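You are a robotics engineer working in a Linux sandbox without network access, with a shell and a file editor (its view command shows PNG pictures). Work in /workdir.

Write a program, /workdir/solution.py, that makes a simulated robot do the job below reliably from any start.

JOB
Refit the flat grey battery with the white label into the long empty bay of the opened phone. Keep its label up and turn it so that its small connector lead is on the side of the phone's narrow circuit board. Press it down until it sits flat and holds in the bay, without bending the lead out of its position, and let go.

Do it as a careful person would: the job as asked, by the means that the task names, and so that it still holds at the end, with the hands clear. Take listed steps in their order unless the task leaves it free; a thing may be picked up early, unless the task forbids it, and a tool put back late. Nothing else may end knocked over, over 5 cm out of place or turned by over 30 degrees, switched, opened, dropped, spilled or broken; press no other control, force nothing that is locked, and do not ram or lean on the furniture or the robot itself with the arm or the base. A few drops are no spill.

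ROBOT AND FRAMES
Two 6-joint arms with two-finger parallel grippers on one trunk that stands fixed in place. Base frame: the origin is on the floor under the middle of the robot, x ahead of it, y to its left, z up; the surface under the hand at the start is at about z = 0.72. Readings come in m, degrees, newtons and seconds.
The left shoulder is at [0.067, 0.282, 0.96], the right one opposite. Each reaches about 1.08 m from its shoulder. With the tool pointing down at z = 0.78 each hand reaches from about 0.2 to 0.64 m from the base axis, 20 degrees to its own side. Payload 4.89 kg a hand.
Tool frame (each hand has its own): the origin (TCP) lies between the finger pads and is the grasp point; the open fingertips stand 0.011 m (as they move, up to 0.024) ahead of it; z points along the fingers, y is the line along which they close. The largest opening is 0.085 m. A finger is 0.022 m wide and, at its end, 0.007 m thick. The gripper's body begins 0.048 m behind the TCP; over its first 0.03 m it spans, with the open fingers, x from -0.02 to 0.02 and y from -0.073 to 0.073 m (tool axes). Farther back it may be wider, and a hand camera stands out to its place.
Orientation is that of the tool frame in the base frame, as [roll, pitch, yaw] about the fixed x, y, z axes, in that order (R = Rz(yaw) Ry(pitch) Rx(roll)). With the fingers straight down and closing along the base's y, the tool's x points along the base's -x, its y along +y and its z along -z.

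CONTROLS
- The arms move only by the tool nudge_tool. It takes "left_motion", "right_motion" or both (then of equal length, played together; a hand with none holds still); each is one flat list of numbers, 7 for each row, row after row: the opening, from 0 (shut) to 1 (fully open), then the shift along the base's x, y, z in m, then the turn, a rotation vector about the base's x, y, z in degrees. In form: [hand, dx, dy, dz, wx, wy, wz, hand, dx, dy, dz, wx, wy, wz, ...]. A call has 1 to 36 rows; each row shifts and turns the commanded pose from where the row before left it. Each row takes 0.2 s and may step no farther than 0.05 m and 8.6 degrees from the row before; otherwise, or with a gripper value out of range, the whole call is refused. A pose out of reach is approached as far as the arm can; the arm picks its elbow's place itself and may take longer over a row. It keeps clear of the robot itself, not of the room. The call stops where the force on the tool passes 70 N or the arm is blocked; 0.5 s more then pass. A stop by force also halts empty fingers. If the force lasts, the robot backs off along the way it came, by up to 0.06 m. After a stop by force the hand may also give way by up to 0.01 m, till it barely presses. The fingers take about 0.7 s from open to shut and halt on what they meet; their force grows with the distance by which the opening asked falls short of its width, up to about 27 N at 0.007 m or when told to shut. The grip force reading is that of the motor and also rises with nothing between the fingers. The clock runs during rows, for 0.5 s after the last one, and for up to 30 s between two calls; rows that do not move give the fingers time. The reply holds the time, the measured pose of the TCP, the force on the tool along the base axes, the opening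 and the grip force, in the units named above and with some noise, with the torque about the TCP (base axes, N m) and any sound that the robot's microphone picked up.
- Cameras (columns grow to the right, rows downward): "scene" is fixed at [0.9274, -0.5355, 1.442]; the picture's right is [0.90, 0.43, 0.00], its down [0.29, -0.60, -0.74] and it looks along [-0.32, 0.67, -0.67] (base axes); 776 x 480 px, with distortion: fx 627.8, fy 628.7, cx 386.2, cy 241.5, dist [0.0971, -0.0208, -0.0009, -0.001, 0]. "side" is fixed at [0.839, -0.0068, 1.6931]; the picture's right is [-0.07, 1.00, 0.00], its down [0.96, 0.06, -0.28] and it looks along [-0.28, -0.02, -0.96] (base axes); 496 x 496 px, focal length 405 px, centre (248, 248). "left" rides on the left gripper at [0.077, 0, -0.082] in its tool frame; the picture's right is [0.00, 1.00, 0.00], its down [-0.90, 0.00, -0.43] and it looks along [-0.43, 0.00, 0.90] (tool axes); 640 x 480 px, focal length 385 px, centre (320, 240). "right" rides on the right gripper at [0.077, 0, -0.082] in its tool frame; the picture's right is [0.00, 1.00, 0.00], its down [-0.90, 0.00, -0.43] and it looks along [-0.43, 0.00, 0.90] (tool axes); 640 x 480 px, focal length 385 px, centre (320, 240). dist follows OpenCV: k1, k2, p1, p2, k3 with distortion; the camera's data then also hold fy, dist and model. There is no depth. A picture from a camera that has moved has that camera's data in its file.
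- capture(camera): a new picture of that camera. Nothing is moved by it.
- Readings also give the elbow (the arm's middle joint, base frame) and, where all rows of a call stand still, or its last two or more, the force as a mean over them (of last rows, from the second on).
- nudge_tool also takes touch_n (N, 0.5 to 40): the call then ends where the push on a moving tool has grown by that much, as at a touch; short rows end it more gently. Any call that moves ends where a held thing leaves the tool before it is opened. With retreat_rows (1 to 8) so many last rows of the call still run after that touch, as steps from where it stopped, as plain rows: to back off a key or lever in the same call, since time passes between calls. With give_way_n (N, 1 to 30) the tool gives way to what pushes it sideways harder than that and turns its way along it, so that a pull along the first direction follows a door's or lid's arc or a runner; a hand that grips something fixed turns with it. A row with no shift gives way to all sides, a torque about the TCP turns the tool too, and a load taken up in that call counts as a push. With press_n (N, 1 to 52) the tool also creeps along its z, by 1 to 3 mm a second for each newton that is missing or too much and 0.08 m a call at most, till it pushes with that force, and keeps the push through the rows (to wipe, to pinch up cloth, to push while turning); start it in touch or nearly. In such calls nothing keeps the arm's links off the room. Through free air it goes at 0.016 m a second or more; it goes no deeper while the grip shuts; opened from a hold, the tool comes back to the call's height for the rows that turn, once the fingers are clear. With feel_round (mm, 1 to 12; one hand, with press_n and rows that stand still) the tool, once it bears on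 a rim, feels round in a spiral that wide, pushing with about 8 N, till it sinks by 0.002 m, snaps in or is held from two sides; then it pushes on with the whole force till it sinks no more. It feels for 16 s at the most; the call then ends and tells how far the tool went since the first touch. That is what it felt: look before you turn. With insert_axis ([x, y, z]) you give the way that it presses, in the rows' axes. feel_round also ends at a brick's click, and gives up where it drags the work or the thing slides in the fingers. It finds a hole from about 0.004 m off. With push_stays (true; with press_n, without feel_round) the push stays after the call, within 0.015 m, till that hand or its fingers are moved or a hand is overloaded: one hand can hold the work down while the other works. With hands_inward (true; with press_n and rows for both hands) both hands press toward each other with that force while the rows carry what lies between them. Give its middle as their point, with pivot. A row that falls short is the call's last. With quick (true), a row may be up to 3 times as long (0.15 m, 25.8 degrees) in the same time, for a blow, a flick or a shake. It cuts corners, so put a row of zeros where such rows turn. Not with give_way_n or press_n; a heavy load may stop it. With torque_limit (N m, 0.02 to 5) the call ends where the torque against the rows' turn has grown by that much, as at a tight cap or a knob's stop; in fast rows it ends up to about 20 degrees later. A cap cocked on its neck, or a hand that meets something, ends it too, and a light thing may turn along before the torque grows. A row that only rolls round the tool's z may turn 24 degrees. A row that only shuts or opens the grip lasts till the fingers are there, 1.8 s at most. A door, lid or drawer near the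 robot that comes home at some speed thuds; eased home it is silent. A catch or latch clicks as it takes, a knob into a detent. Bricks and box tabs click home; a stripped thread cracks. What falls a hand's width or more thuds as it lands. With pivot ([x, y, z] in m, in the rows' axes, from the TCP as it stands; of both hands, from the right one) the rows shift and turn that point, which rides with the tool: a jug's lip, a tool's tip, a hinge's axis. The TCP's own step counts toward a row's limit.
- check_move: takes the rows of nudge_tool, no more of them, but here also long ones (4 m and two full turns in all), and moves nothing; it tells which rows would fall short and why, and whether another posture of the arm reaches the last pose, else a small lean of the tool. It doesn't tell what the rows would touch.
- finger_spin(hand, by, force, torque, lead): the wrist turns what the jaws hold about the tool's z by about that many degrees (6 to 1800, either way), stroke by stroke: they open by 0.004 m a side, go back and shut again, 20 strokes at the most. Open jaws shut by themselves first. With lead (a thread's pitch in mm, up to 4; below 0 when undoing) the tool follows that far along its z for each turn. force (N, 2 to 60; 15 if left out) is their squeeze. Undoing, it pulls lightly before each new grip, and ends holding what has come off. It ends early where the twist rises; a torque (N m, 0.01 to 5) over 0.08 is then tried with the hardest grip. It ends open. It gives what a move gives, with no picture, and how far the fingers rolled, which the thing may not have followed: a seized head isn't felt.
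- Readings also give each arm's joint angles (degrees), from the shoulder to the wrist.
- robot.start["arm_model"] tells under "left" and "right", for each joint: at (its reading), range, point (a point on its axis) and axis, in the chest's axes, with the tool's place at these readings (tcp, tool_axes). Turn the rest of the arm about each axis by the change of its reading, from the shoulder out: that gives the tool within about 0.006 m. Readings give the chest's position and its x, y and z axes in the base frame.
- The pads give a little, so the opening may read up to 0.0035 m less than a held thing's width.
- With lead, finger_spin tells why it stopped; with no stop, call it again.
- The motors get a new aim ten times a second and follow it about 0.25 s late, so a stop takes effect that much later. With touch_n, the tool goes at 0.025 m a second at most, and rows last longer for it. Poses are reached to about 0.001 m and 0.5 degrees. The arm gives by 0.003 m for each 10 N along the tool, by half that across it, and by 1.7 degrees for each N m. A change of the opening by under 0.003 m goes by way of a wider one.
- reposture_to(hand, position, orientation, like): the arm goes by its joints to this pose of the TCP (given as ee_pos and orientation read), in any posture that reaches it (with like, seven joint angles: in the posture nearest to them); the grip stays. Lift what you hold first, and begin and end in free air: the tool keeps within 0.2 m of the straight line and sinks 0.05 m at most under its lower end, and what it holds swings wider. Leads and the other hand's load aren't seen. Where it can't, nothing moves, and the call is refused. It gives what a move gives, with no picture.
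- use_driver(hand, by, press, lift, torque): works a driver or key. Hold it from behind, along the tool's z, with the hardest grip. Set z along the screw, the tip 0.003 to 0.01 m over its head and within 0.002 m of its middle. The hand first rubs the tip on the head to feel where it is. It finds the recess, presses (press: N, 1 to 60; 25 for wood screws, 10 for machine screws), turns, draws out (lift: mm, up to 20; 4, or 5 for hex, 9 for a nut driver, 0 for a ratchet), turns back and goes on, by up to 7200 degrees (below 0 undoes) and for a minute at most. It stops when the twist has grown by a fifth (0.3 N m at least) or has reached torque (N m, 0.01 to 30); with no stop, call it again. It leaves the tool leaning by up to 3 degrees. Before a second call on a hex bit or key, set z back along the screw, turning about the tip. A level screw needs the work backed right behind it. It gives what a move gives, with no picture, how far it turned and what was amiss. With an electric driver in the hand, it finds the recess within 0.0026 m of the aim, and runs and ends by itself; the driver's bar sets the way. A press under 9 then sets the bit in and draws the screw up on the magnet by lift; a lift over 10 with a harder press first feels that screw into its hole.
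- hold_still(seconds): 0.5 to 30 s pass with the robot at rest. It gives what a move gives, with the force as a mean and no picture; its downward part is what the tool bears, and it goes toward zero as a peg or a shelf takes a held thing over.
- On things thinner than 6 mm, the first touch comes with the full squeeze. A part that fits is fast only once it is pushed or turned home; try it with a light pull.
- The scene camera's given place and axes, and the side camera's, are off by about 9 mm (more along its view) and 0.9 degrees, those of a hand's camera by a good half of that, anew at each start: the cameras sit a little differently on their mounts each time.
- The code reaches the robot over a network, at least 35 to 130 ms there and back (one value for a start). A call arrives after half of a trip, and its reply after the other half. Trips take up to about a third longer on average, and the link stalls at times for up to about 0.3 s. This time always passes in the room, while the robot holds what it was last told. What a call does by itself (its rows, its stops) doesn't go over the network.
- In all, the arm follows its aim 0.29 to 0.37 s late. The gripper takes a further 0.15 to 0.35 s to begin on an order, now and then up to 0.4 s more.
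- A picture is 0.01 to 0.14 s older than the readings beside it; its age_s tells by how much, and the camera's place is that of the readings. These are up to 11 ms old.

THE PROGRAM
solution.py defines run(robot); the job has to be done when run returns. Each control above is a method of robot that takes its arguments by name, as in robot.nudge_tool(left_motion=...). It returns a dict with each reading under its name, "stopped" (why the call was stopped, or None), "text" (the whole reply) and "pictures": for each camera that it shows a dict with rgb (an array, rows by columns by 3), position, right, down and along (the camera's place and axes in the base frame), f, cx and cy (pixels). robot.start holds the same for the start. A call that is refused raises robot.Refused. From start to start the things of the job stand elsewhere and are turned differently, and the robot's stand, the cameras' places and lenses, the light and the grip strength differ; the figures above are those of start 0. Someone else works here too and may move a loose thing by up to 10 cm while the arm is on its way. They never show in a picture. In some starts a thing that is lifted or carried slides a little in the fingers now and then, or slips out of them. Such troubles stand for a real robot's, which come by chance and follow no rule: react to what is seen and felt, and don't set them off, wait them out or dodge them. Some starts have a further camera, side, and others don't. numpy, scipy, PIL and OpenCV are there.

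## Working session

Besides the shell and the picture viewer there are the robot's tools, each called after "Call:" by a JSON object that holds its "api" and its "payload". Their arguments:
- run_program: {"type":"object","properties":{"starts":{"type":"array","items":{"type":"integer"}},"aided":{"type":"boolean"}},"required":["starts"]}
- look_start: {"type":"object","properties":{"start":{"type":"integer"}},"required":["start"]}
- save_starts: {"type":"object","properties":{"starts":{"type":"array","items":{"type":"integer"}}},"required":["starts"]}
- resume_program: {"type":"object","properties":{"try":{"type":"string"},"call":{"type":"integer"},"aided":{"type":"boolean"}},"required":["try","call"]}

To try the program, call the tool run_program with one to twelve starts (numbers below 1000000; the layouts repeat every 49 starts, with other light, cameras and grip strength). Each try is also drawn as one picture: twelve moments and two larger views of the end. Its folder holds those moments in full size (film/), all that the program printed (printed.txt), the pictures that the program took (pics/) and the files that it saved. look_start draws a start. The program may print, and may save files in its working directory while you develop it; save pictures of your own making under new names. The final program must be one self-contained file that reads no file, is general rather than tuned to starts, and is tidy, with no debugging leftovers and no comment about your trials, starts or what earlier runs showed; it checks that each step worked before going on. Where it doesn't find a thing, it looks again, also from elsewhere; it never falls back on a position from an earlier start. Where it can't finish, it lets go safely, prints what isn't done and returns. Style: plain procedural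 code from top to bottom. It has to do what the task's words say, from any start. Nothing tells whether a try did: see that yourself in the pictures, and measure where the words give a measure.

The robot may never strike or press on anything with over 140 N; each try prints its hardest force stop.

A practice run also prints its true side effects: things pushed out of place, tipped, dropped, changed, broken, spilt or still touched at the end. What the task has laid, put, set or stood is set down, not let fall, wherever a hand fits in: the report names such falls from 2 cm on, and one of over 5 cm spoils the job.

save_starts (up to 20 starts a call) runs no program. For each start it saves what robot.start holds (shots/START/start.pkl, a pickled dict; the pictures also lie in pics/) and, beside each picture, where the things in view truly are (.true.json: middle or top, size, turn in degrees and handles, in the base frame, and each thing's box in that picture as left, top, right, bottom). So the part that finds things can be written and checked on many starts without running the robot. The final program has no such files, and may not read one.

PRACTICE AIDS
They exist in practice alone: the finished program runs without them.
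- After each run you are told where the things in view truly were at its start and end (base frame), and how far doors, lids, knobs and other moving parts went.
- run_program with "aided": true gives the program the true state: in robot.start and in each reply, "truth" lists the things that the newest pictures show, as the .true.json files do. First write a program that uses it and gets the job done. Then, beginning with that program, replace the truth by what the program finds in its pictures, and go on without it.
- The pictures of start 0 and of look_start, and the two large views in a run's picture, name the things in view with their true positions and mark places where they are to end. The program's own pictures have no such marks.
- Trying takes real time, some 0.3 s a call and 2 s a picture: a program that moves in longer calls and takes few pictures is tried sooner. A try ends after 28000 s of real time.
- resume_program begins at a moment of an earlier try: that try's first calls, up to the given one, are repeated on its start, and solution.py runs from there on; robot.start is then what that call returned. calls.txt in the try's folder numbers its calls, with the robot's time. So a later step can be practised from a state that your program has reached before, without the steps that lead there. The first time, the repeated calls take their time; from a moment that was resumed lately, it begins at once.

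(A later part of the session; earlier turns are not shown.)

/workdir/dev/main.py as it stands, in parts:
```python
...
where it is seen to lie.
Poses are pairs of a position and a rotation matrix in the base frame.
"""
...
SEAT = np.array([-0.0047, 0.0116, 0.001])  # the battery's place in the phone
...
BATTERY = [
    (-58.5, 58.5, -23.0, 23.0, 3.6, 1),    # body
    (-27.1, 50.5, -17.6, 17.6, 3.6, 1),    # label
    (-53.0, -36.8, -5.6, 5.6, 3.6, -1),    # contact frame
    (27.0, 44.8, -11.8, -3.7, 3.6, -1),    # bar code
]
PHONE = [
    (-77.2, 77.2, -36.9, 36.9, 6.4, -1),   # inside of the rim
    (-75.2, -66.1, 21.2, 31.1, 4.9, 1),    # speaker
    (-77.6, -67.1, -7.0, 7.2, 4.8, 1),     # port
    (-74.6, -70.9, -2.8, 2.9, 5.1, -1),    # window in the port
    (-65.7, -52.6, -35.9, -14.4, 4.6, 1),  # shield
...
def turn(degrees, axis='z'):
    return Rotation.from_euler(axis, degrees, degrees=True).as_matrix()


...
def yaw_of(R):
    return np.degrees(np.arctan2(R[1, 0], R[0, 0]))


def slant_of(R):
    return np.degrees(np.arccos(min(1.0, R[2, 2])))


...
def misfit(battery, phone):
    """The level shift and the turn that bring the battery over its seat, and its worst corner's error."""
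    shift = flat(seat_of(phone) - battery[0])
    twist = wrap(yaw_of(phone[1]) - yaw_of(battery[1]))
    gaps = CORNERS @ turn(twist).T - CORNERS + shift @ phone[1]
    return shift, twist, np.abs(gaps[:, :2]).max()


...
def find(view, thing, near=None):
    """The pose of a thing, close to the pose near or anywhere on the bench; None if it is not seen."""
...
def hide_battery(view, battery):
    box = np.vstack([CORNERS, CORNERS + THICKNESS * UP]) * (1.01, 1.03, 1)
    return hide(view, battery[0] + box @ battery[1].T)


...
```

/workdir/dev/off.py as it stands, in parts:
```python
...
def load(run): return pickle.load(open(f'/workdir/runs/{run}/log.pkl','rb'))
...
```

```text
truly, at the end (base frame, m): opened phone middle [0.934, 0.026, 0.723], turned 165.0 degrees; alcohol bottle cap middle [0.45, -0.1, 0.822], turned 90.0 degrees; sealed cleaner tin middle [0.779, 0.173, 0.788], turned 83.0 degrees; toothpick pot cap middle [0.809, -0.126, 0.784], turned 90.0 degrees; phone display middle [0.827, 0.167, 0.792], turned 173.0 degrees; toothpick middle [0.805, -0.115, 0.753], turned 90.0 degrees; alcohol bottle middle [0.45, -0.1, 0.766], turned 90.0 degrees; toothpick middle [0.818, -0.119, 0.753], turned 90.0 degrees; board screw middle [0.858, 0.02, 0.724], turned 165.0 degrees; toothpick pot middle [0.809, -0.126, 0.752], turned 90.0 degrees; board screw middle [0.867, 0.015, 0.724], turned 165.0 degrees; antenna plate middle [0.868, 0.041, 0.725], turned 165.0 degrees; toothpick middle [0.819, -0.132, 0.753], turned 90.0 degrees; tiny screw middle [0.873, 0.062, 0.725], turned 165.0 degrees; navy curtain middle [0.674, -0.382, 1.033], its own corners [[0.654, -0.549, 0.153], [0.683, -0.208, 0.154], [0.687, -0.205, 1.91], [0.669, -0.55, 1.91]], 2% lying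 open; camera bracket middle [0.875, 0.068, 0.725], turned 165.0 degrees
truly, parts that move: repair book cover turns from 0 (shut) to 180 (open) degrees: -0 at the start, -0 to -0 on the way, -0 at the end; parts case handle turns from 0 (shut) to 178 (open) degrees: -0 at the start, -0 to -0 on the way, -0 at the end; lamp lower arm turns from -15 (shut) to 35 (open) degrees: -0 at the start, -0 to -0 on the way, -0 at the end; parts case lid turns from 0 (shut) to 100 (open) degrees: -0 at the start, -0 to -0 on the way, -0 at the end; parts case latch turns from 0 (shut) to 80 (open) degrees: 0 at the start, 0 to 0 on the way, 0 at the end; driver swivel cap turns from 0 (shut) to 360 (open) degrees: 0 at the start, 0 to 0 on the way, 0 at the end; phone battery lead turns from 0 (shut) to 95 (open) degrees: -0 at the start, -0 to -0 on the way, -0 at the end
Done: the battery sits in the bay.

start 585: the program ran to its end; ended at 150 s after 108 calls; force stops 0; side effects: none; picture: runs/034_start585/film.png
truly, at the start (base frame, m): opened phone middle [0.887, -0.04, 0.723], turned 173.0 degrees; alcohol bottle cap middle [0.4, -0.15, 0.822], turned 90.0 degrees; navy curtain middle [0.624, -0.432, 1.033], its own corners [[0.604, -0.599, 0.153], [0.633, -0.258, 0.154], [0.637, -0.255, 1.91], [0.619, -0.6, 1.91]], 2% lying open; alcohol bottle middle [0.4, -0.15, 0.766], turned 90.0 degrees; parts case handle middle [0.415, 0.0, 0.806], turned to -0.0 degrees (shut 0.0, open 178.0); plastic spudger middle [0.5, 0.25, 0.723], turned 90.0 degrees; sealed cleaner tin middle [0.729, 0.123, 0.788], turned 83.0 degrees; parts case lid middle [0.4, 0.0, 0.792], turned to -0.0 degrees (shut 0.0, open 100.0); teal precision screwdriver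 middle [0.5, 0.056, 0.728], turned 90.0 degrees; glass screen guard middle [0.652, 0.221, 0.72], turned 142.0 degrees; parts case latch middle [0.442, 0.0, 0.756], turned to 0.0 degrees (shut 0.0, open 80.0); lamp lower arm middle [0.839, 0.258, 0.942], turned to -0.0 degrees (shut -15.0, open 35.0); phone display middle [0.777, 0.117, 0.792], turned 173.0 degrees; toothpick pot cap middle [0.759, -0.176, 0.784], turned 90.0 degrees; spare flex board middle [0.396, 0.026, 0.74], turned 27.0 degrees; driver swivel cap middle [0.5, -0.013, 0.726], turned to 0.0 degrees (shut 0.0, open 360.0)
truly, at the end (base frame, m): opened phone middle [0.887, -0.04, 0.723], turned 173.0 degrees; sealed cleaner tin middle [0.729, 0.123, 0.788], turned 83.0 degrees; phone display middle [0.777, 0.117, 0.792], turned 173.0 degrees; alcohol bottle cap middle [0.4, -0.15, 0.822], turned 90.0 degrees; camera bracket middle [0.824, -0.006, 0.725], turned 173.0 degrees; tiny screw middle [0.826, 0.001, 0.725], turned 173.0 degrees; tiny screw middle [0.823, -0.013, 0.725], turned 173.0 degrees; rear camera module middle [0.827, -0.006, 0.723], turned 173.0 degrees; antenna plate middle [0.82, -0.034, 0.725], turned 173.0 degrees; board screw middle [0.813, -0.055, 0.724], turned 173.0 degrees; board screw middle [0.823, -0.059, 0.724], turned 173.0 degrees; alcohol bottle middle [0.4, -0.15, 0.766], turned 90.0 degrees; toothpick pot cap middle [0.759, -0.176, 0.784], turned 90.0 degrees; board screw middle [0.855, -0.018, 0.723], turned 173.0 degrees; toothpick middle [0.755, -0.165, 0.753], turned 90.0 degrees; black mini screwdriver middle [0.868, 0.116, 0.724], turned 58.0 degrees
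truly, parts that move: parts case handle turns from 0 (shut) to 178 (open) degrees: -0 at the start, -0 to -0 on the way, -0 at the end; parts case lid turns from 0 (shut) to 100 (open) degrees: -0 at the start, -0 to -0 on the way, -0 at the end; parts case latch turns from 0 (shut) to 80 (open) degrees: 0 at the start, 0 to 0 on the way, 0 at the end; lamp lower arm turns from -15 (shut) to 35 (open) degrees: -0 at the start, -0 to -0 on the way, -0 at the end; driver swivel cap turns from 0 (shut) to 360 (open) degrees: 0 at the start, 0 to 0 on the way, 0 at the end; phone battery lead turns from 0 (shut) to 95 (open) degrees: -0 at the start, -0 to -0 on the way, -0 at the end
Done: the battery sits in the bay.

start 588: the program ran to its end; ended at 242 s after 169 calls; force stops 0; side effects: none; picture: runs/034_start588/film.png
truly, at the start (base frame, m): opened phone middle [0.926, 0.035, 0.723], turned -4.0 degrees; navy curtain middle [0.674, -0.332, 1.033], its own corners [[0.654, -0.499, 0.153], [0.683, -0.158, 0.154], [0.687, -0.155, 1.91], [0.669, -0.5, 1.91]], 2% lying open; alcohol bottle cap middle [0.45, -0.05, 0.822], turned 90.0 degrees; lamp lower arm middle [0.889, 0.358, 0.942], turned to -0.0 degrees (shut -15.0, open 35.0); plastic spudger middle [0.55, 0.35, 0.723], turned 90.0 degrees; glass screen guard middle [0.702, 0.321, 0.72], turned 142.0 degrees; repair book cover middle [0.695, 0.488, 0.734], turned to -0.0 degrees (shut 0.0, open 180.0); sealed cleaner tin middle [0.779, 0.223, 0.788], turned 83.0 degrees; alcohol bottle middle [0.45, -0.05, 0.766], turned 90.0 degrees; repair book middle [0.695, 0.488, 0.727], turned 86.0 degrees; white wiping rag middle [0.793, 0.363, 0.724], its own corners [[0.793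, 0.264, 0.721], [0.729, 0.356, 0.721], [0.796, 0.457, 0.721], [0.731, 0.371, 0.723]], 58% lying open; phone display middle [0.827, 0.217, 0.792], turned 173.0 degrees; lamp swivel middle [0.868, 0.388, 0.767], turned to -0.0 degrees (shut -70.0, open 70.0); lamp upper arm middle [0.914, 0.304, 1.186], turned to -0.0 degrees (shut -30.0, open 30.0); nipper handle middle [0.837, 0.29, 0.728], turned to -0.0 degrees (shut 0.0, open 28.0); steel parts dish middle [0.64, 0.605, 0.728], turned 90.0 degrees
truly, at the end (base frame, m): opened phone middle [0.926, 0.035, 0.723], turned -4.0 degrees; toothpick pot cap middle [0.809, -0.076, 0.784], turned 90.0 degrees; toothpick middle [0.805, -0.065, 0.753], turned 90.0 degrees; toothpick middle [0.804, -0.072, 0.753], turned 90.0 degrees; toothpick middle [0.8, -0.079, 0.753], turned 90.0 degrees; toothpick middle [0.809, -0.073, 0.753], turned 90.0 degrees; toothpick middle [0.806, -0.08, 0.753], turned 90.0 degrees; toothpick pot middle [0.809, -0.076, 0.752], turned 90.0 degrees; toothpick middle [0.814, -0.086, 0.753], turned 90.0 degrees; board screw middle [0.856, 0.014, 0.724], turned -4.0 degrees; board screw middle [0.857, 0.055, 0.724], turned -4.0 degrees; board screw middle [0.866, 0.021, 0.725], turned -4.0 degrees; sealed cleaner tin middle [0.779, 0.223, 0.788], turned 83.0 degrees; alcohol bottle cap middle [0.45, -0.05, 0.822], turned 90.0 degrees; battery cover middle [0.83, 0.134, 0.72], turned -16.0 degrees; phone display middle [0.827, 0.217, 0.792], turned 173.0 degrees
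truly, parts that move: lamp lower arm turns from -15 (shut) to 35 (open) degrees: -0 at the start, -0 to -0 on the way, -0 at the end; repair book cover turns from 0 (shut) to 180 (open) degrees: -0 at the start, -0 to -0 on the way, -0 at the end; lamp swivel turns from -70 (shut) to 70 (open) degrees: -0 at the start, -0 to -0 on the way, -0 at the end; lamp upper arm turns from -30 (shut) to 30 (open) degrees: -0 at the start, -0 to -0 on the way, -0 at the end; nipper handle turns from 0 (shut) to 28 (open) degrees: -0 at the start, -0 to -0 on the way, -0 at the end; parts case handle turns from 0 (shut) to 178 (open) degrees: -0 at the start, -0 to -0 on the way, -0 at the end; driver swivel cap turns from 0 (shut) to 360 (open) degrees: 0 at the start, 0 to 0 on the way, 0 at the end; parts case latch turns from 0 (shut) to 80 (open) degrees: 0 at the start, 0 to 0 on the way, 0 at the end
Setback: the battery slipped out of the fingers
Setback: the battery slipped out of the fingers
Setback: the battery slipped out of the fingers
Done: the battery sits in the bay.
```

```bash
cd /workdir; ls runs/034_start76/pics | tail -6; python - <<'EOF'
import glob, re
from PIL import Image, ImageDraw
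runs = sorted(glob.glob('runs/034_start*'), key=lambda r:int(r.split('start')[1]))
W,H=420,315
m = Image.new('RGB',(W*4,H*3))
for i,r in enumerate(runs):
    f = sorted([p for p in glob.glob(r+'/pics/*left*.png')]+[p for p in glob.glob(r+'/pics/*left*.jpg')])[-1]
    im = Image.open(f).convert('RGB').crop((80,60,560,420)).resize((W,H), Image.LANCZOS)
    ImageDraw.Draw(im).text((4,4), r.split('_')[1]+' '+f.split('/')[-1], fill=(255,255,0))
    m.paste(im,(i%4*W,i//4*H))
m.save('dev/ends034.png')
EOF
```

```text
101_left.json
101_left.png
108_left.json
108_left.png
119_left.json
119_left.png
```

View /workdir/dev/ends034.png

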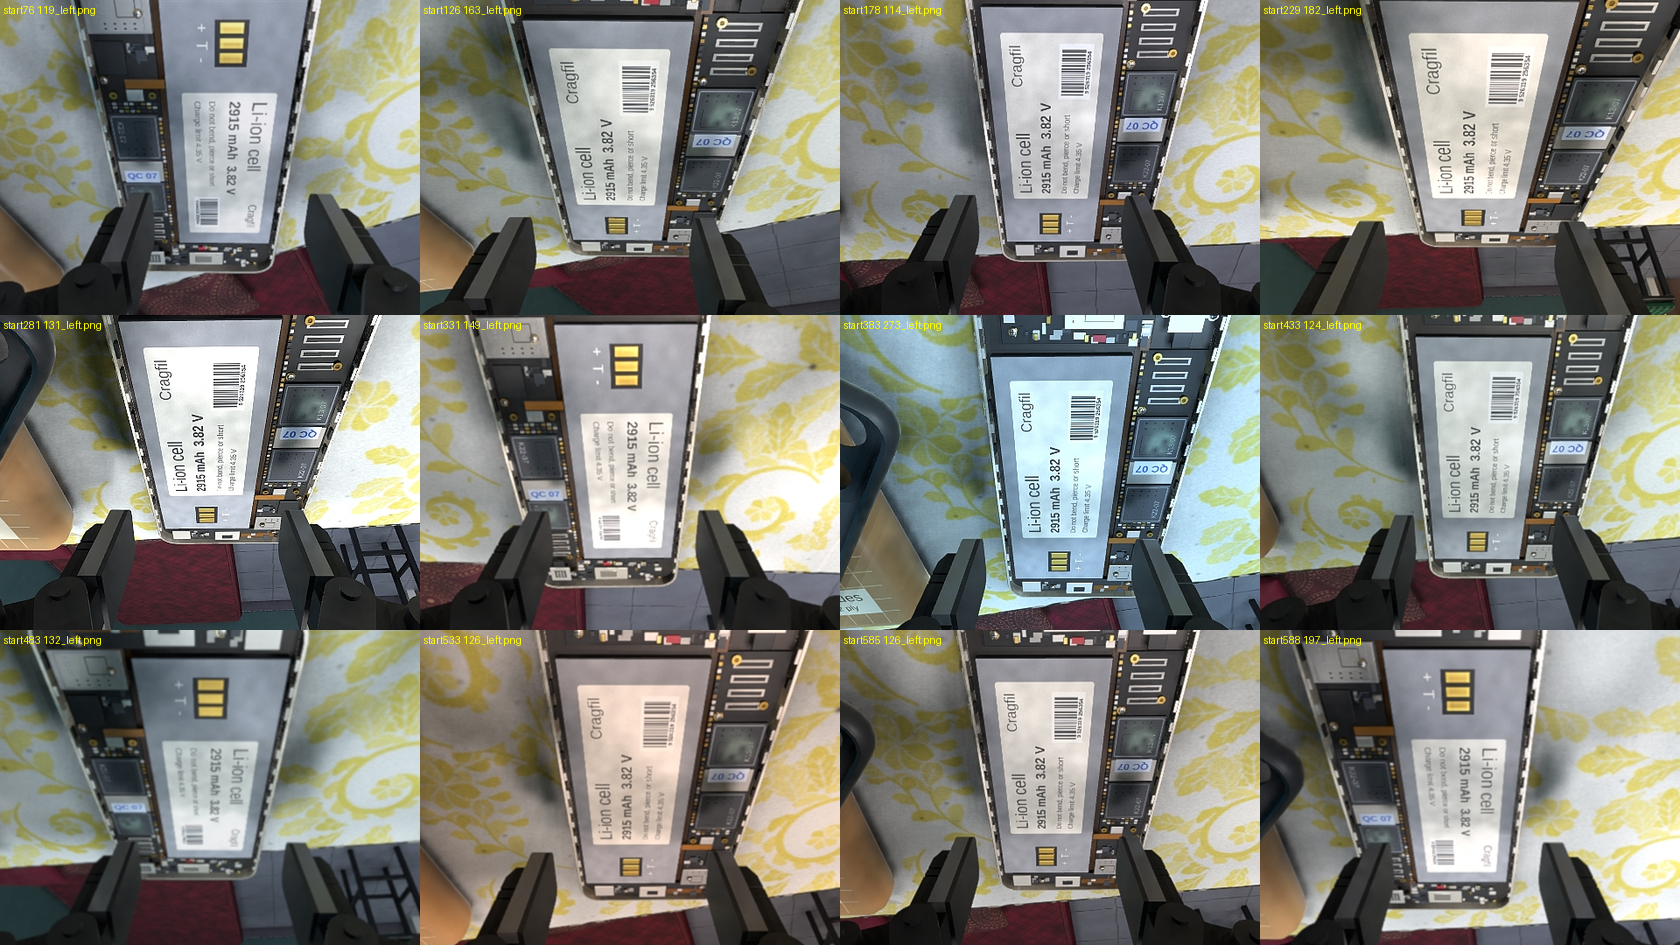

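```bash
cd /workdir; cat > dev/ends.py <<'EOF'
import glob, sys
from PIL import Image, ImageDraw
runs = sorted(glob.glob(f'runs/{sys.argv[1]}_start*'), key=lambda r:int(r.split('start')[1]))
W,H=640,400
for k in range(0,len(runs),6):
    m = Image.new('RGB',(W*3,H*2))
    for i,r in enumerate(runs[k:k+6]):
        im = Image.open(r+'/film.png').convert('RGB').crop((0,600,640,1000))
        ImageDraw.Draw(im).text((4,4), r.split('_')[1], fill=(255,255,255))
        m.paste(im,(i%3*W,i//3*H))
    m.save(f'dev/ends{sys.argv[1]}_{k//6}.png')
EOF
python dev/ends.py 034
```

```text
(no output)
```

View /workdir/dev/ends034_0.png

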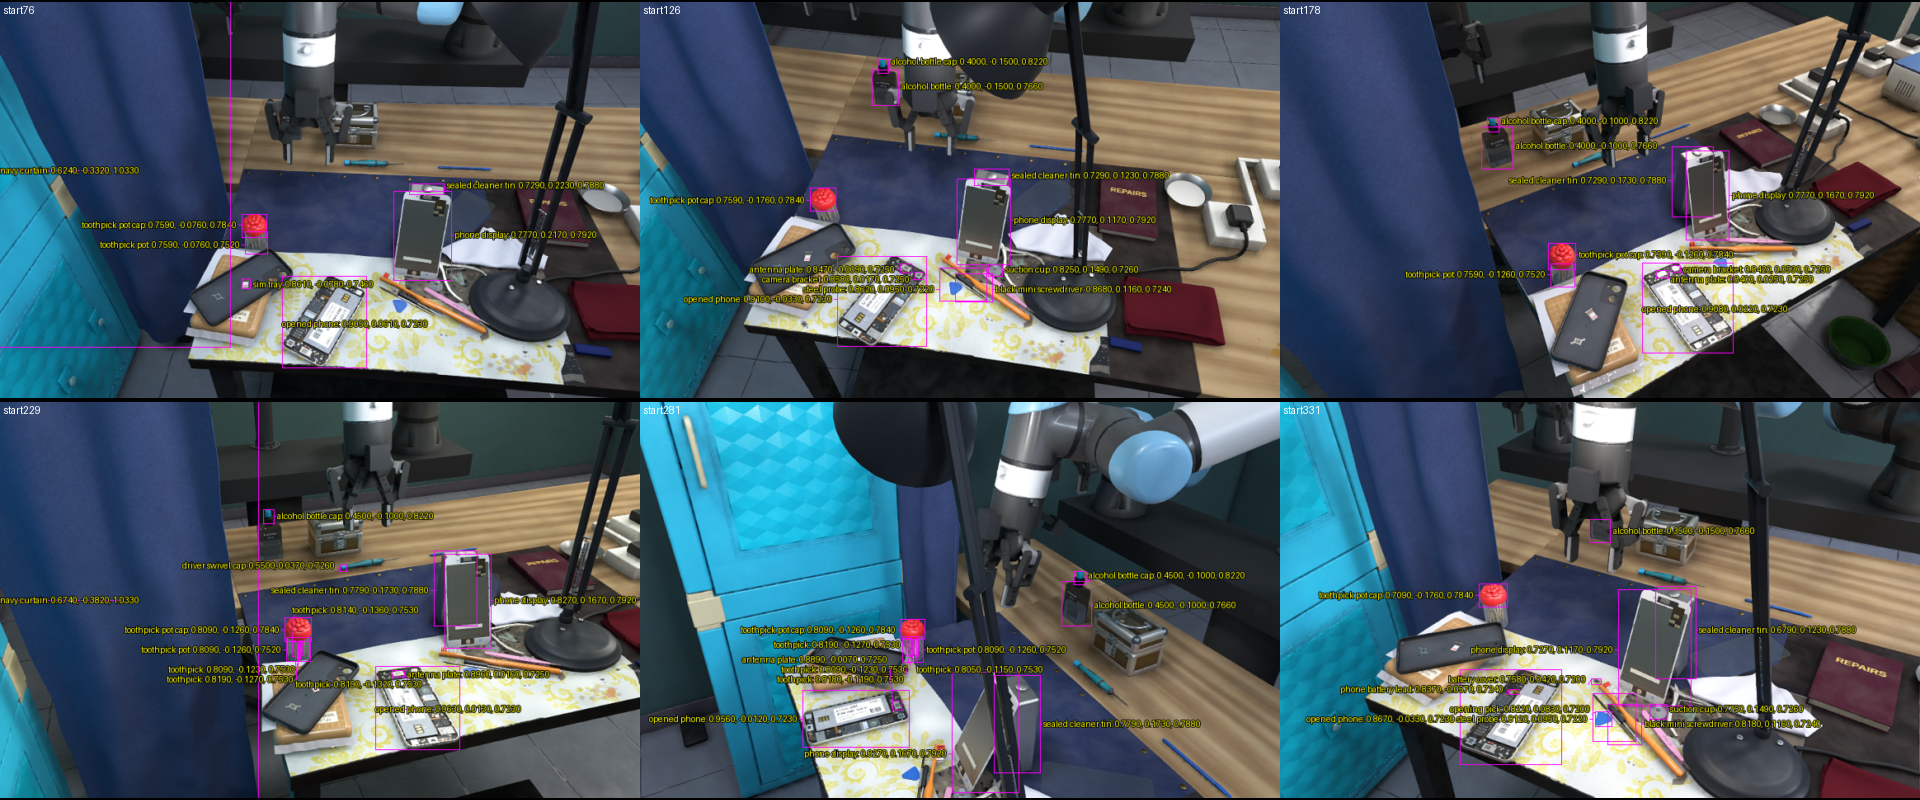

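View /workdir/dev/ends034_1.png

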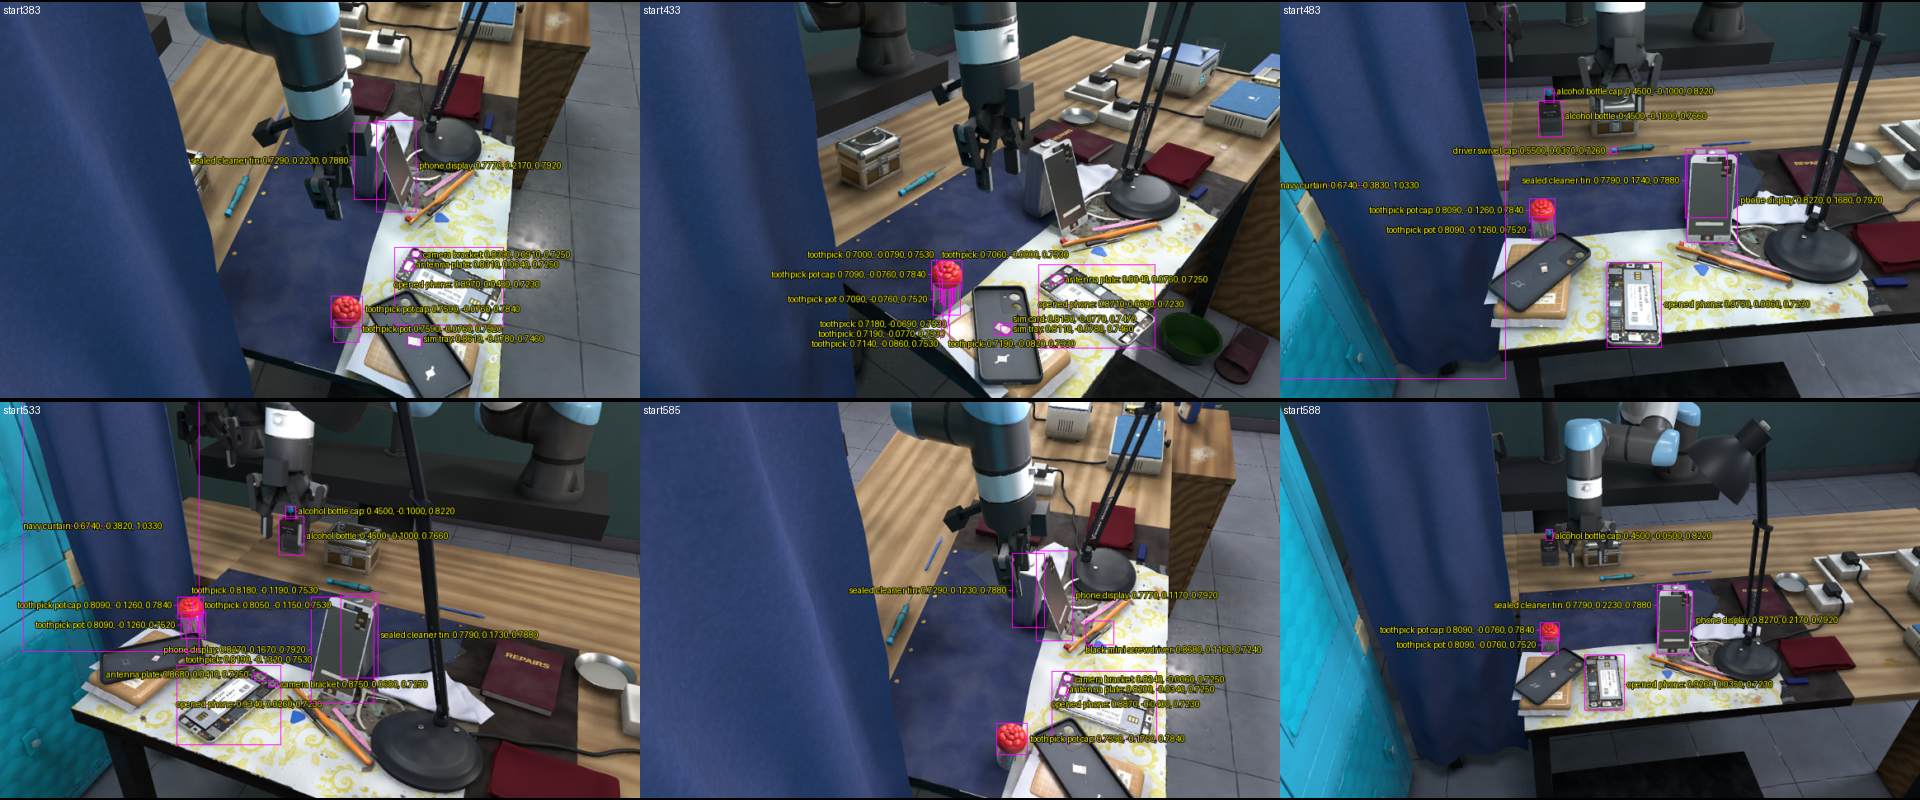

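```bash
cd /workdir; cat runs/034_start76/pics/119_left.json | head -c 700; echo; cat > dev/measure.py <<'EOF'
import glob, sys, json
sys.path.insert(0, '/workdir/dev')
from main import *
from PIL import Image
def view_of(f):
    c = json.load(open(f[:-4] + '.json')); c = c.get('camera', c) if isinstance(c.get('camera'), dict) else c
    grey = np.asarray(Image.open(f).convert('RGB')).astype(np.float32).mean(axis=2)
    return {'position': np.array(c['position']), 'axes': np.array([c['right'], c['down'], c['along']]), 'f': c['f'],
            'centre': np.array([c['cx'], c['cy']]), 'shade': cv2.GaussianBlur(np.log(grey + 30), (0, 0), 0.7),
            'clear': np.pad(np.ones(np.subtract(grey.shape, 8), np.uint8), 4)}
for r in sorted(glob.glob(f'/workdir/runs/{sys.argv[1]}_start*'), key=lambda r: int(r.split('start')[1])):
    out = []
    for f in sorted(glob.glob(r + '/pics/*_left.png'))[-2:]:
        v = view_of(f); b = find(v, BATTERY); p = b and find(hide_battery(v, b), PHONE, (b[0] - b[1] @ SEAT, turn(yaw_of(b[1]))))
        out.append('-' if not p else 'height %.1f slant %.1f off %.1f twist %.1f' % ((b[0] - p[0]) @ p[1][:, 2] * 1000, slant_of(p[1].T @ b[1]), misfit(b, p)[2] * 1000, misfit(b, p)[1]))
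    print(r.split('_')[-1], 'before:', out[0], '| after:', out[1])
EOF
python dev/measure.py 034; echo; python dev/measure.py 031
```

```text
{"position": [0.8273, 0.1106, 0.8343], "right": [0.4352, 0.9004, 0.0029], "down": [0.713, -0.3466, 0.6095], "along": [0.5498, -0.2632, -0.7928], "f": 384.7, "cx": 320.0, "cy": 240.0, "age_s": 0.087}
start76 before: height 3.3 slant 1.0 off 0.3 twist 0.1 | after: height 2.0 slant 0.8 off 0.3 twist 0.0
start126 before: height 2.2 slant 0.4 off 0.3 twist 0.2 | after: height 1.2 slant 0.3 off 0.4 twist 0.2
start178 before: height 2.0 slant 0.4 off 1.0 twist 0.7 | after: height 0.9 slant 0.4 off 0.8 twist 0.7
start229 before: height 2.2 slant 0.2 off 0.5 twist 0.3 | after: height 1.1 slant 0.3 off 0.5 twist 0.3
start281 before: height 1.9 slant 0.3 off 0.1 twist 0.1 | after: height 0.7 slant 0.5 off 0.4 twist 0.1
start331 before: height 3.3 slant 0.4 off 0.3 twist 0.2 | after: height 2.0 slant 0.3 off 0.4 twist 0.3
start383 before: height 2.4 slant 0.3 off 0.5 twist -0.3 | after: height 1.3 slant 0.0 off 0.4 twist -0.3
start433 before: height 2.7 slant 0.2 off 0.9 twist 0.6 | after: height 1.6 slant 0.1 off 0.6 twist 0.6
start483 before: height 3.3 slant 0.0 off 0.6 twist 0.1 | after: height 2.1 slant 0.5 off 0.7 twist 0.0
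start533 before: height 2.6 slant 0.4 off 0.9 twist 0.4 | after: height 1.7 slant 0.2 off 0.7 twist 0.3
start585 before: height 2.8 slant 0.1 off 1.0 twist 0.4 | after: height 1.6 slant 0.2 off 0.5 twist 0.4
start588 before: height 3.3 slant 0.5 off 0.4 twist 0.1 | after: height 2.0 slant 0.4 off 0.4 twist 0.1

start4 before: height 2.7 slant 0.1 off 0.4 twist 0.2 | after: height 1.5 slant 0.1 off 0.2 twist 0.1
start19 before: height 2.7 slant 0.3 off 0.8 twist -0.3 | after: height 1.5 slant 0.1 off 0.4 twist -0.3
start26 before: height 3.3 slant 0.7 off 0.6 twist -0.3 | after: height 2.0 slant 0.3 off 0.5 twist -0.3
start39 before: height 3.5 slant 0.4 off 0.5 twist -0.2 | after: height 2.2 slant 0.3 off 0.6 twist -0.2
start48 before: height 3.1 slant 0.5 off 0.2 twist 0.1 | after: height 1.8 slant 0.3 off 0.1 twist 0.1
```

Call:
{"api": "run_program", "payload": {"starts": [4930,4958,5015,5048,5134,5189,5241,5247,5331,5367,5438,5458]}}

```text
start 4930: the program ran to its end; ended at 146 s after 105 calls; force stops 0; side effects: none; picture: runs/035_start4930/film.png
truly, at the start (base frame, m): opened phone middle [0.833, -0.065, 0.723], turned -8.0 degrees; navy curtain middle [0.574, -0.432, 1.033], its own corners [[0.554, -0.599, 0.153], [0.583, -0.258, 0.154], [0.587, -0.255, 1.91], [0.569, -0.6, 1.91]], 2% lying open; alcohol bottle cap middle [0.35, -0.15, 0.822], turned 90.0 degrees; lamp lower arm middle [0.789, 0.258, 0.942], turned to -0.0 degrees (shut -15.0, open 35.0); alcohol bottle middle [0.35, -0.15, 0.766], turned 90.0 degrees; toothpick pot cap middle [0.709, -0.176, 0.784], turned 90.0 degrees; sealed cleaner tin middle [0.679, 0.123, 0.788], turned 83.0 degrees; glass screen guard middle [0.602, 0.221, 0.72], turned 142.0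 degrees; toothpick middle [0.7, -0.179, 0.753], turned 90.0 degrees; plastic spudger middle [0.45, 0.25, 0.723], turned 90.0 degrees; toothpick middle [0.706, -0.18, 0.753], turned 90.0 degrees; toothpick middle [0.704, -0.172, 0.753], turned 90.0 degrees; toothpick middle [0.705, -0.165, 0.753], turned 90.0 degrees; toothpick middle [0.714, -0.186, 0.753], turned 90.0 degrees; toothpick middle [0.709, -0.173, 0.753], turned 90.0 degrees; toothpick pot middle [0.709, -0.176, 0.752], turned 90.0 degrees
truly, at the end (base frame, m): opened phone middle [0.833, -0.066, 0.723], turned -8.0 degrees; phone display middle [0.727, 0.117, 0.792], turned 173.0 degrees; sealed cleaner tin middle [0.679, 0.123, 0.788], turned 83.0 degrees; alcohol bottle cap middle [0.35, -0.15, 0.822], turned 90.0 degrees; battery cover middle [0.742, 0.028, 0.72], turned -26.0 degrees; board screw middle [0.765, -0.042, 0.724], turned -8.0 degrees; board screw middle [0.772, -0.076, 0.725], turned -8.0 degrees; board screw middle [0.762, -0.082, 0.724], turned -8.0 degrees; alcohol bottle middle [0.35, -0.15, 0.766], turned 90.0 degrees; black mini screwdriver middle [0.818, 0.116, 0.724], turned 58.0 degrees; steel probe middle [0.812, 0.095, 0.722], turned 60.0 degrees; opening pick middle [0.822, 0.083, 0.72], turned 78.0 degrees; phone battery lead middle [0.799, -0.083, 0.724], turned to -0.0 degrees (shut 0.0, open 95.0); phone battery middle [0.83, -0.054, 0.723], turned -8.0 degrees; toothpick pot cap middle [0.709, -0.176, 0.784], turned 90.0 degrees; board screw middle [0.793, -0.094, 0.723], turned -8.0 degrees
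truly, parts that move: lamp lower arm turns from -15 (shut) to 35 (open) degrees: -0 at the start, -0 to -0 on the way, -0 at the end; parts case handle turns from 0 (shut) to 178 (open) degrees: -0 at the start, -0 to -0 on the way, -0 at the end; parts case lid turns from 0 (shut) to 100 (open) degrees: -0 at the start, -0 to -0 on the way, -0 at the end; repair book cover turns from 0 (shut) to 180 (open) degrees: -0 at the start, -0 to -0 on the way, -0 at the end; lamp upper arm turns from -30 (shut) to 30 (open) degrees: -0 at the start, -0 to -0 on the way, -0 at the end; parts case latch turns from 0 (shut) to 80 (open) degrees: 0 at the start, 0 to 0 on the way, 0 at the end; phone battery lead turns from 0 (shut) to 95 (open) degrees: -0 at the start, -0 to -0 on the way, -0 at the end; driver swivel cap turns from 0 (shut) to 360 (open) degrees: 0 at the start, 0 to 0 on the way, 0 at the end
Done: the battery sits in the bay.

start 4958: the program ran to its end; ended at 142 s after 100 calls; force stops 0; side effects: none; picture: runs/035_start4958/film.png
truly, at the start (base frame, m): opened phone middle [0.892, 0.004, 0.723], turned 6.0 degrees; navy curtain middle [0.624, -0.382, 1.033], its own corners [[0.604, -0.549, 0.153], [0.633, -0.208, 0.154], [0.637, -0.205, 1.91], [0.619, -0.55, 1.91]], 2% lying open; glass screen guard middle [0.652, 0.271, 0.72], turned 142.0 degrees; sealed cleaner tin middle [0.729, 0.173, 0.788], turned 83.0 degrees; lamp lower arm middle [0.839, 0.308, 0.942], turned to -0.0 degrees (shut -15.0, open 35.0); alcohol bottle cap middle [0.4, -0.1, 0.822], turned 90.0 degrees; plastic spudger middle [0.5, 0.3, 0.723], turned 90.0 degrees; white wiping rag middle [0.743, 0.313, 0.724], its own corners [[0.743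, 0.214, 0.721], [0.679, 0.306, 0.721], [0.746, 0.407, 0.721], [0.681, 0.321, 0.723]], 58% lying open; phone display middle [0.777, 0.167, 0.792], turned 173.0 degrees; repair book cover middle [0.645, 0.438, 0.734], turned to -0.0 degrees (shut 0.0, open 180.0); repair book middle [0.645, 0.438, 0.727], turned 86.0 degrees; lamp swivel middle [0.818, 0.338, 0.767], turned to -0.0 degrees (shut -70.0, open 70.0); nipper handle middle [0.787, 0.24, 0.728], turned to -0.0 degrees (shut 0.0, open 28.0); alcohol bottle middle [0.4, -0.1, 0.766], turned 90.0 degrees; black flex board middle [0.808, 0.236, 0.721], turned 90.0 degrees; steel nippers middle [0.811, 0.22, 0.723], turned 90.0 degrees
truly, at the end (base frame, m): opened phone middle [0.892, 0.004, 0.723], turned 6.0 degrees; toothpick pot cap middle [0.759, -0.126, 0.784], turned 90.0 degrees; sealed cleaner tin middle [0.729, 0.173, 0.788], turned 83.0 degrees; phone display middle [0.777, 0.167, 0.792], turned 173.0 degrees; alcohol bottle cap middle [0.4, -0.1, 0.822], turned 90.0 degrees; battery cover middle [0.767, 0.075, 0.72], turned -11.0 degrees; toothpick middle [0.755, -0.115, 0.753], turned 90.0 degrees; board screw middle [0.82, 0.011, 0.724], turned 6.0 degrees; toothpick middle [0.754, -0.122, 0.753], turned 90.0 degrees; toothpick middle [0.768, -0.119, 0.753], turned 90.0 degrees; toothpick middle [0.75, -0.129, 0.753], turned 90.0 degrees; toothpick middle [0.756, -0.13, 0.753], turned 90.0 degrees; toothpick middle [0.769, -0.127, 0.753], turned 90.0 degrees; board screw middle [0.827, -0.029, 0.724], turned 6.0 degrees; toothpick pot middle [0.759, -0.126, 0.752], turned 90.0 degrees; board screw middle [0.835, -0.021, 0.725], turned 6.0 degrees
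truly, parts that move: lamp lower arm turns from -15 (shut) to 35 (open) degrees: -0 at the start, -0 to -0 on the way, -0 at the end; repair book cover turns from 0 (shut) to 180 (open) degrees: -0 at the start, -0 to -0 on the way, -0 at the end; lamp swivel turns from -70 (shut) to 70 (open) degrees: -0 at the start, -0 to -0 on the way, -0 at the end; nipper handle turns from 0 (shut) to 28 (open) degrees: -0 at the start, -0 to -0 on the way, -0 at the end; phone battery lead turns from 0 (shut) to 95 (open) degrees: -0 at the start, -0 to -0 on the way, -0 at the end; parts case handle turns from 0 (shut) to 178 (open) degrees: -0 at the start, -0 to -0 on the way, -0 at the end; driver swivel cap turns from 0 (shut) to 360 (open) degrees: 0 at the start, 0 to 0 on the way, 0 at the end; parts case latch turns from 0 (shut) to 80 (open) degrees: 0 at the start, 0 to 0 on the way, 0 at the end
Done: the battery sits in the bay.

start 5015: the program ran to its end; ended at 149 s after 101 calls; force stops 0; side effects: none; picture: runs/035_start5015/film.png
truly, at the start (base frame, m): opened phone middle [0.85, 0.063, 0.723], turned 10.0 degrees; lamp lower arm middle [0.789, 0.358, 0.942], turned to -0.0 degrees (shut -15.0, open 35.0); alcohol bottle cap middle [0.35, -0.05, 0.822], turned 90.0 degrees; alcohol bottle middle [0.35, -0.05, 0.766], turned 90.0 degrees; sealed cleaner tin middle [0.679, 0.224, 0.788], turned 83.0 degrees; phone display middle [0.727, 0.218, 0.792], turned 173.0 degrees; lamp swivel middle [0.768, 0.388, 0.767], turned to -0.0 degrees (shut -70.0, open 70.0); parts case handle middle [0.365, 0.1, 0.806], turned to -0.0 degrees (shut 0.0, open 178.0); glass screen guard middle [0.602, 0.321, 0.72], turned 142.0 degrees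; white wiping rag middle [0.693, 0.363, 0.724], its own corners [[0.693, 0.265, 0.721], [0.628, 0.357, 0.721], [0.696, 0.457, 0.721], [0.631, 0.371, 0.723]], 58% lying open; nipper handle middle [0.736, 0.29, 0.728], turned to -0.0 degrees (shut 0.0, open 28.0); lamp upper arm middle [0.813, 0.304, 1.186], turned to -0.0 degrees (shut -30.0, open 30.0); parts case lid middle [0.35, 0.1, 0.792], turned to -0.0 degrees (shut 0.0, open 100.0); parts case latch middle [0.392, 0.1, 0.756], turned to 0.0 degrees (shut 0.0, open 80.0); driver swivel cap middle [0.45, 0.087, 0.726], turned to 0.0 degrees (shut 0.0, open 360.0); navy curtain middle [0.574, -0.332, 1.033], its own corners [[0.555, -0.499, 0.153], [0.583, -0.158, 0.154], [0.587, -0.155, 1.91], [0.569, -0.5, 1.91]], 2% lying open
truly, at the end (base frame, m): opened phone middle [0.851, 0.063, 0.723], turned 10.0 degrees; alcohol bottle cap middle [0.35, -0.05, 0.822], turned 90.0 degrees; toothpick pot cap middle [0.709, -0.076, 0.784], turned 90.0 degrees; alcohol bottle middle [0.35, -0.05, 0.766], turned 90.0 degrees; toothpick pot middle [0.709, -0.076, 0.752], turned 90.0 degrees; board screw middle [0.788, 0.026, 0.724], turned 10.0 degrees; board screw middle [0.778, 0.065, 0.724], turned 10.0 degrees; board screw middle [0.796, 0.035, 0.725], turned 10.0 degrees; sim tray middle [0.811, -0.077, 0.746], turned 96.0 degrees; sim card middle [0.815, -0.077, 0.747], turned 96.0 degrees; board screw middle [0.821, 0.023, 0.723], turned 10.0 degrees; phone battery lead middle [0.823, 0.036, 0.724], turned to -0.0 degrees (shut 0.0, open 95.0); phone case middle [0.816, -0.08, 0.749], turned 133.0 degrees; battery cover middle [0.724, 0.121, 0.72], turned -3.0 degrees; phone display middle [0.727, 0.218, 0.792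], turned 173.0 degrees; parts case handle middle [0.365, 0.1, 0.806], turned to -0.0 degrees (shut 0.0, open 178.0)
truly, parts that move: lamp lower arm turns from -15 (shut) to 35 (open) degrees: -0 at the start, -0 to -0 on the way, -0 at the end; lamp swivel turns from -70 (shut) to 70 (open) degrees: -0 at the start, -0 to -0 on the way, -0 at the end; parts case handle turns from 0 (shut) to 178 (open) degrees: -0 at the start, -0 to -0 on the way, -0 at the end; nipper handle turns from 0 (shut) to 28 (open) degrees: -0 at the start, -0 to -0 on the way, -0 at the end; lamp upper arm turns from -30 (shut) to 30 (open) degrees: -0 at the start, -0 to -0 on the way, -0 at the end; parts case lid turns from 0 (shut) to 100 (open) degrees: -0 at the start, -0 to -0 on the way, -0 at the end; parts case latch turns from 0 (shut) to 80 (open) degrees: 0 at the start, 0 to 0 on the way, 0 at the end; driver swivel cap turns from 0 (shut) to 360 (open) degrees: 0 at the start, 0 to 0 on the way, 0 at the end
Done: the battery sits in the bay.

start 5048: the program ran to its end; ended at 153 s after 117 calls; force stops 0; side effects: none; picture: runs/035_start5048/film.png
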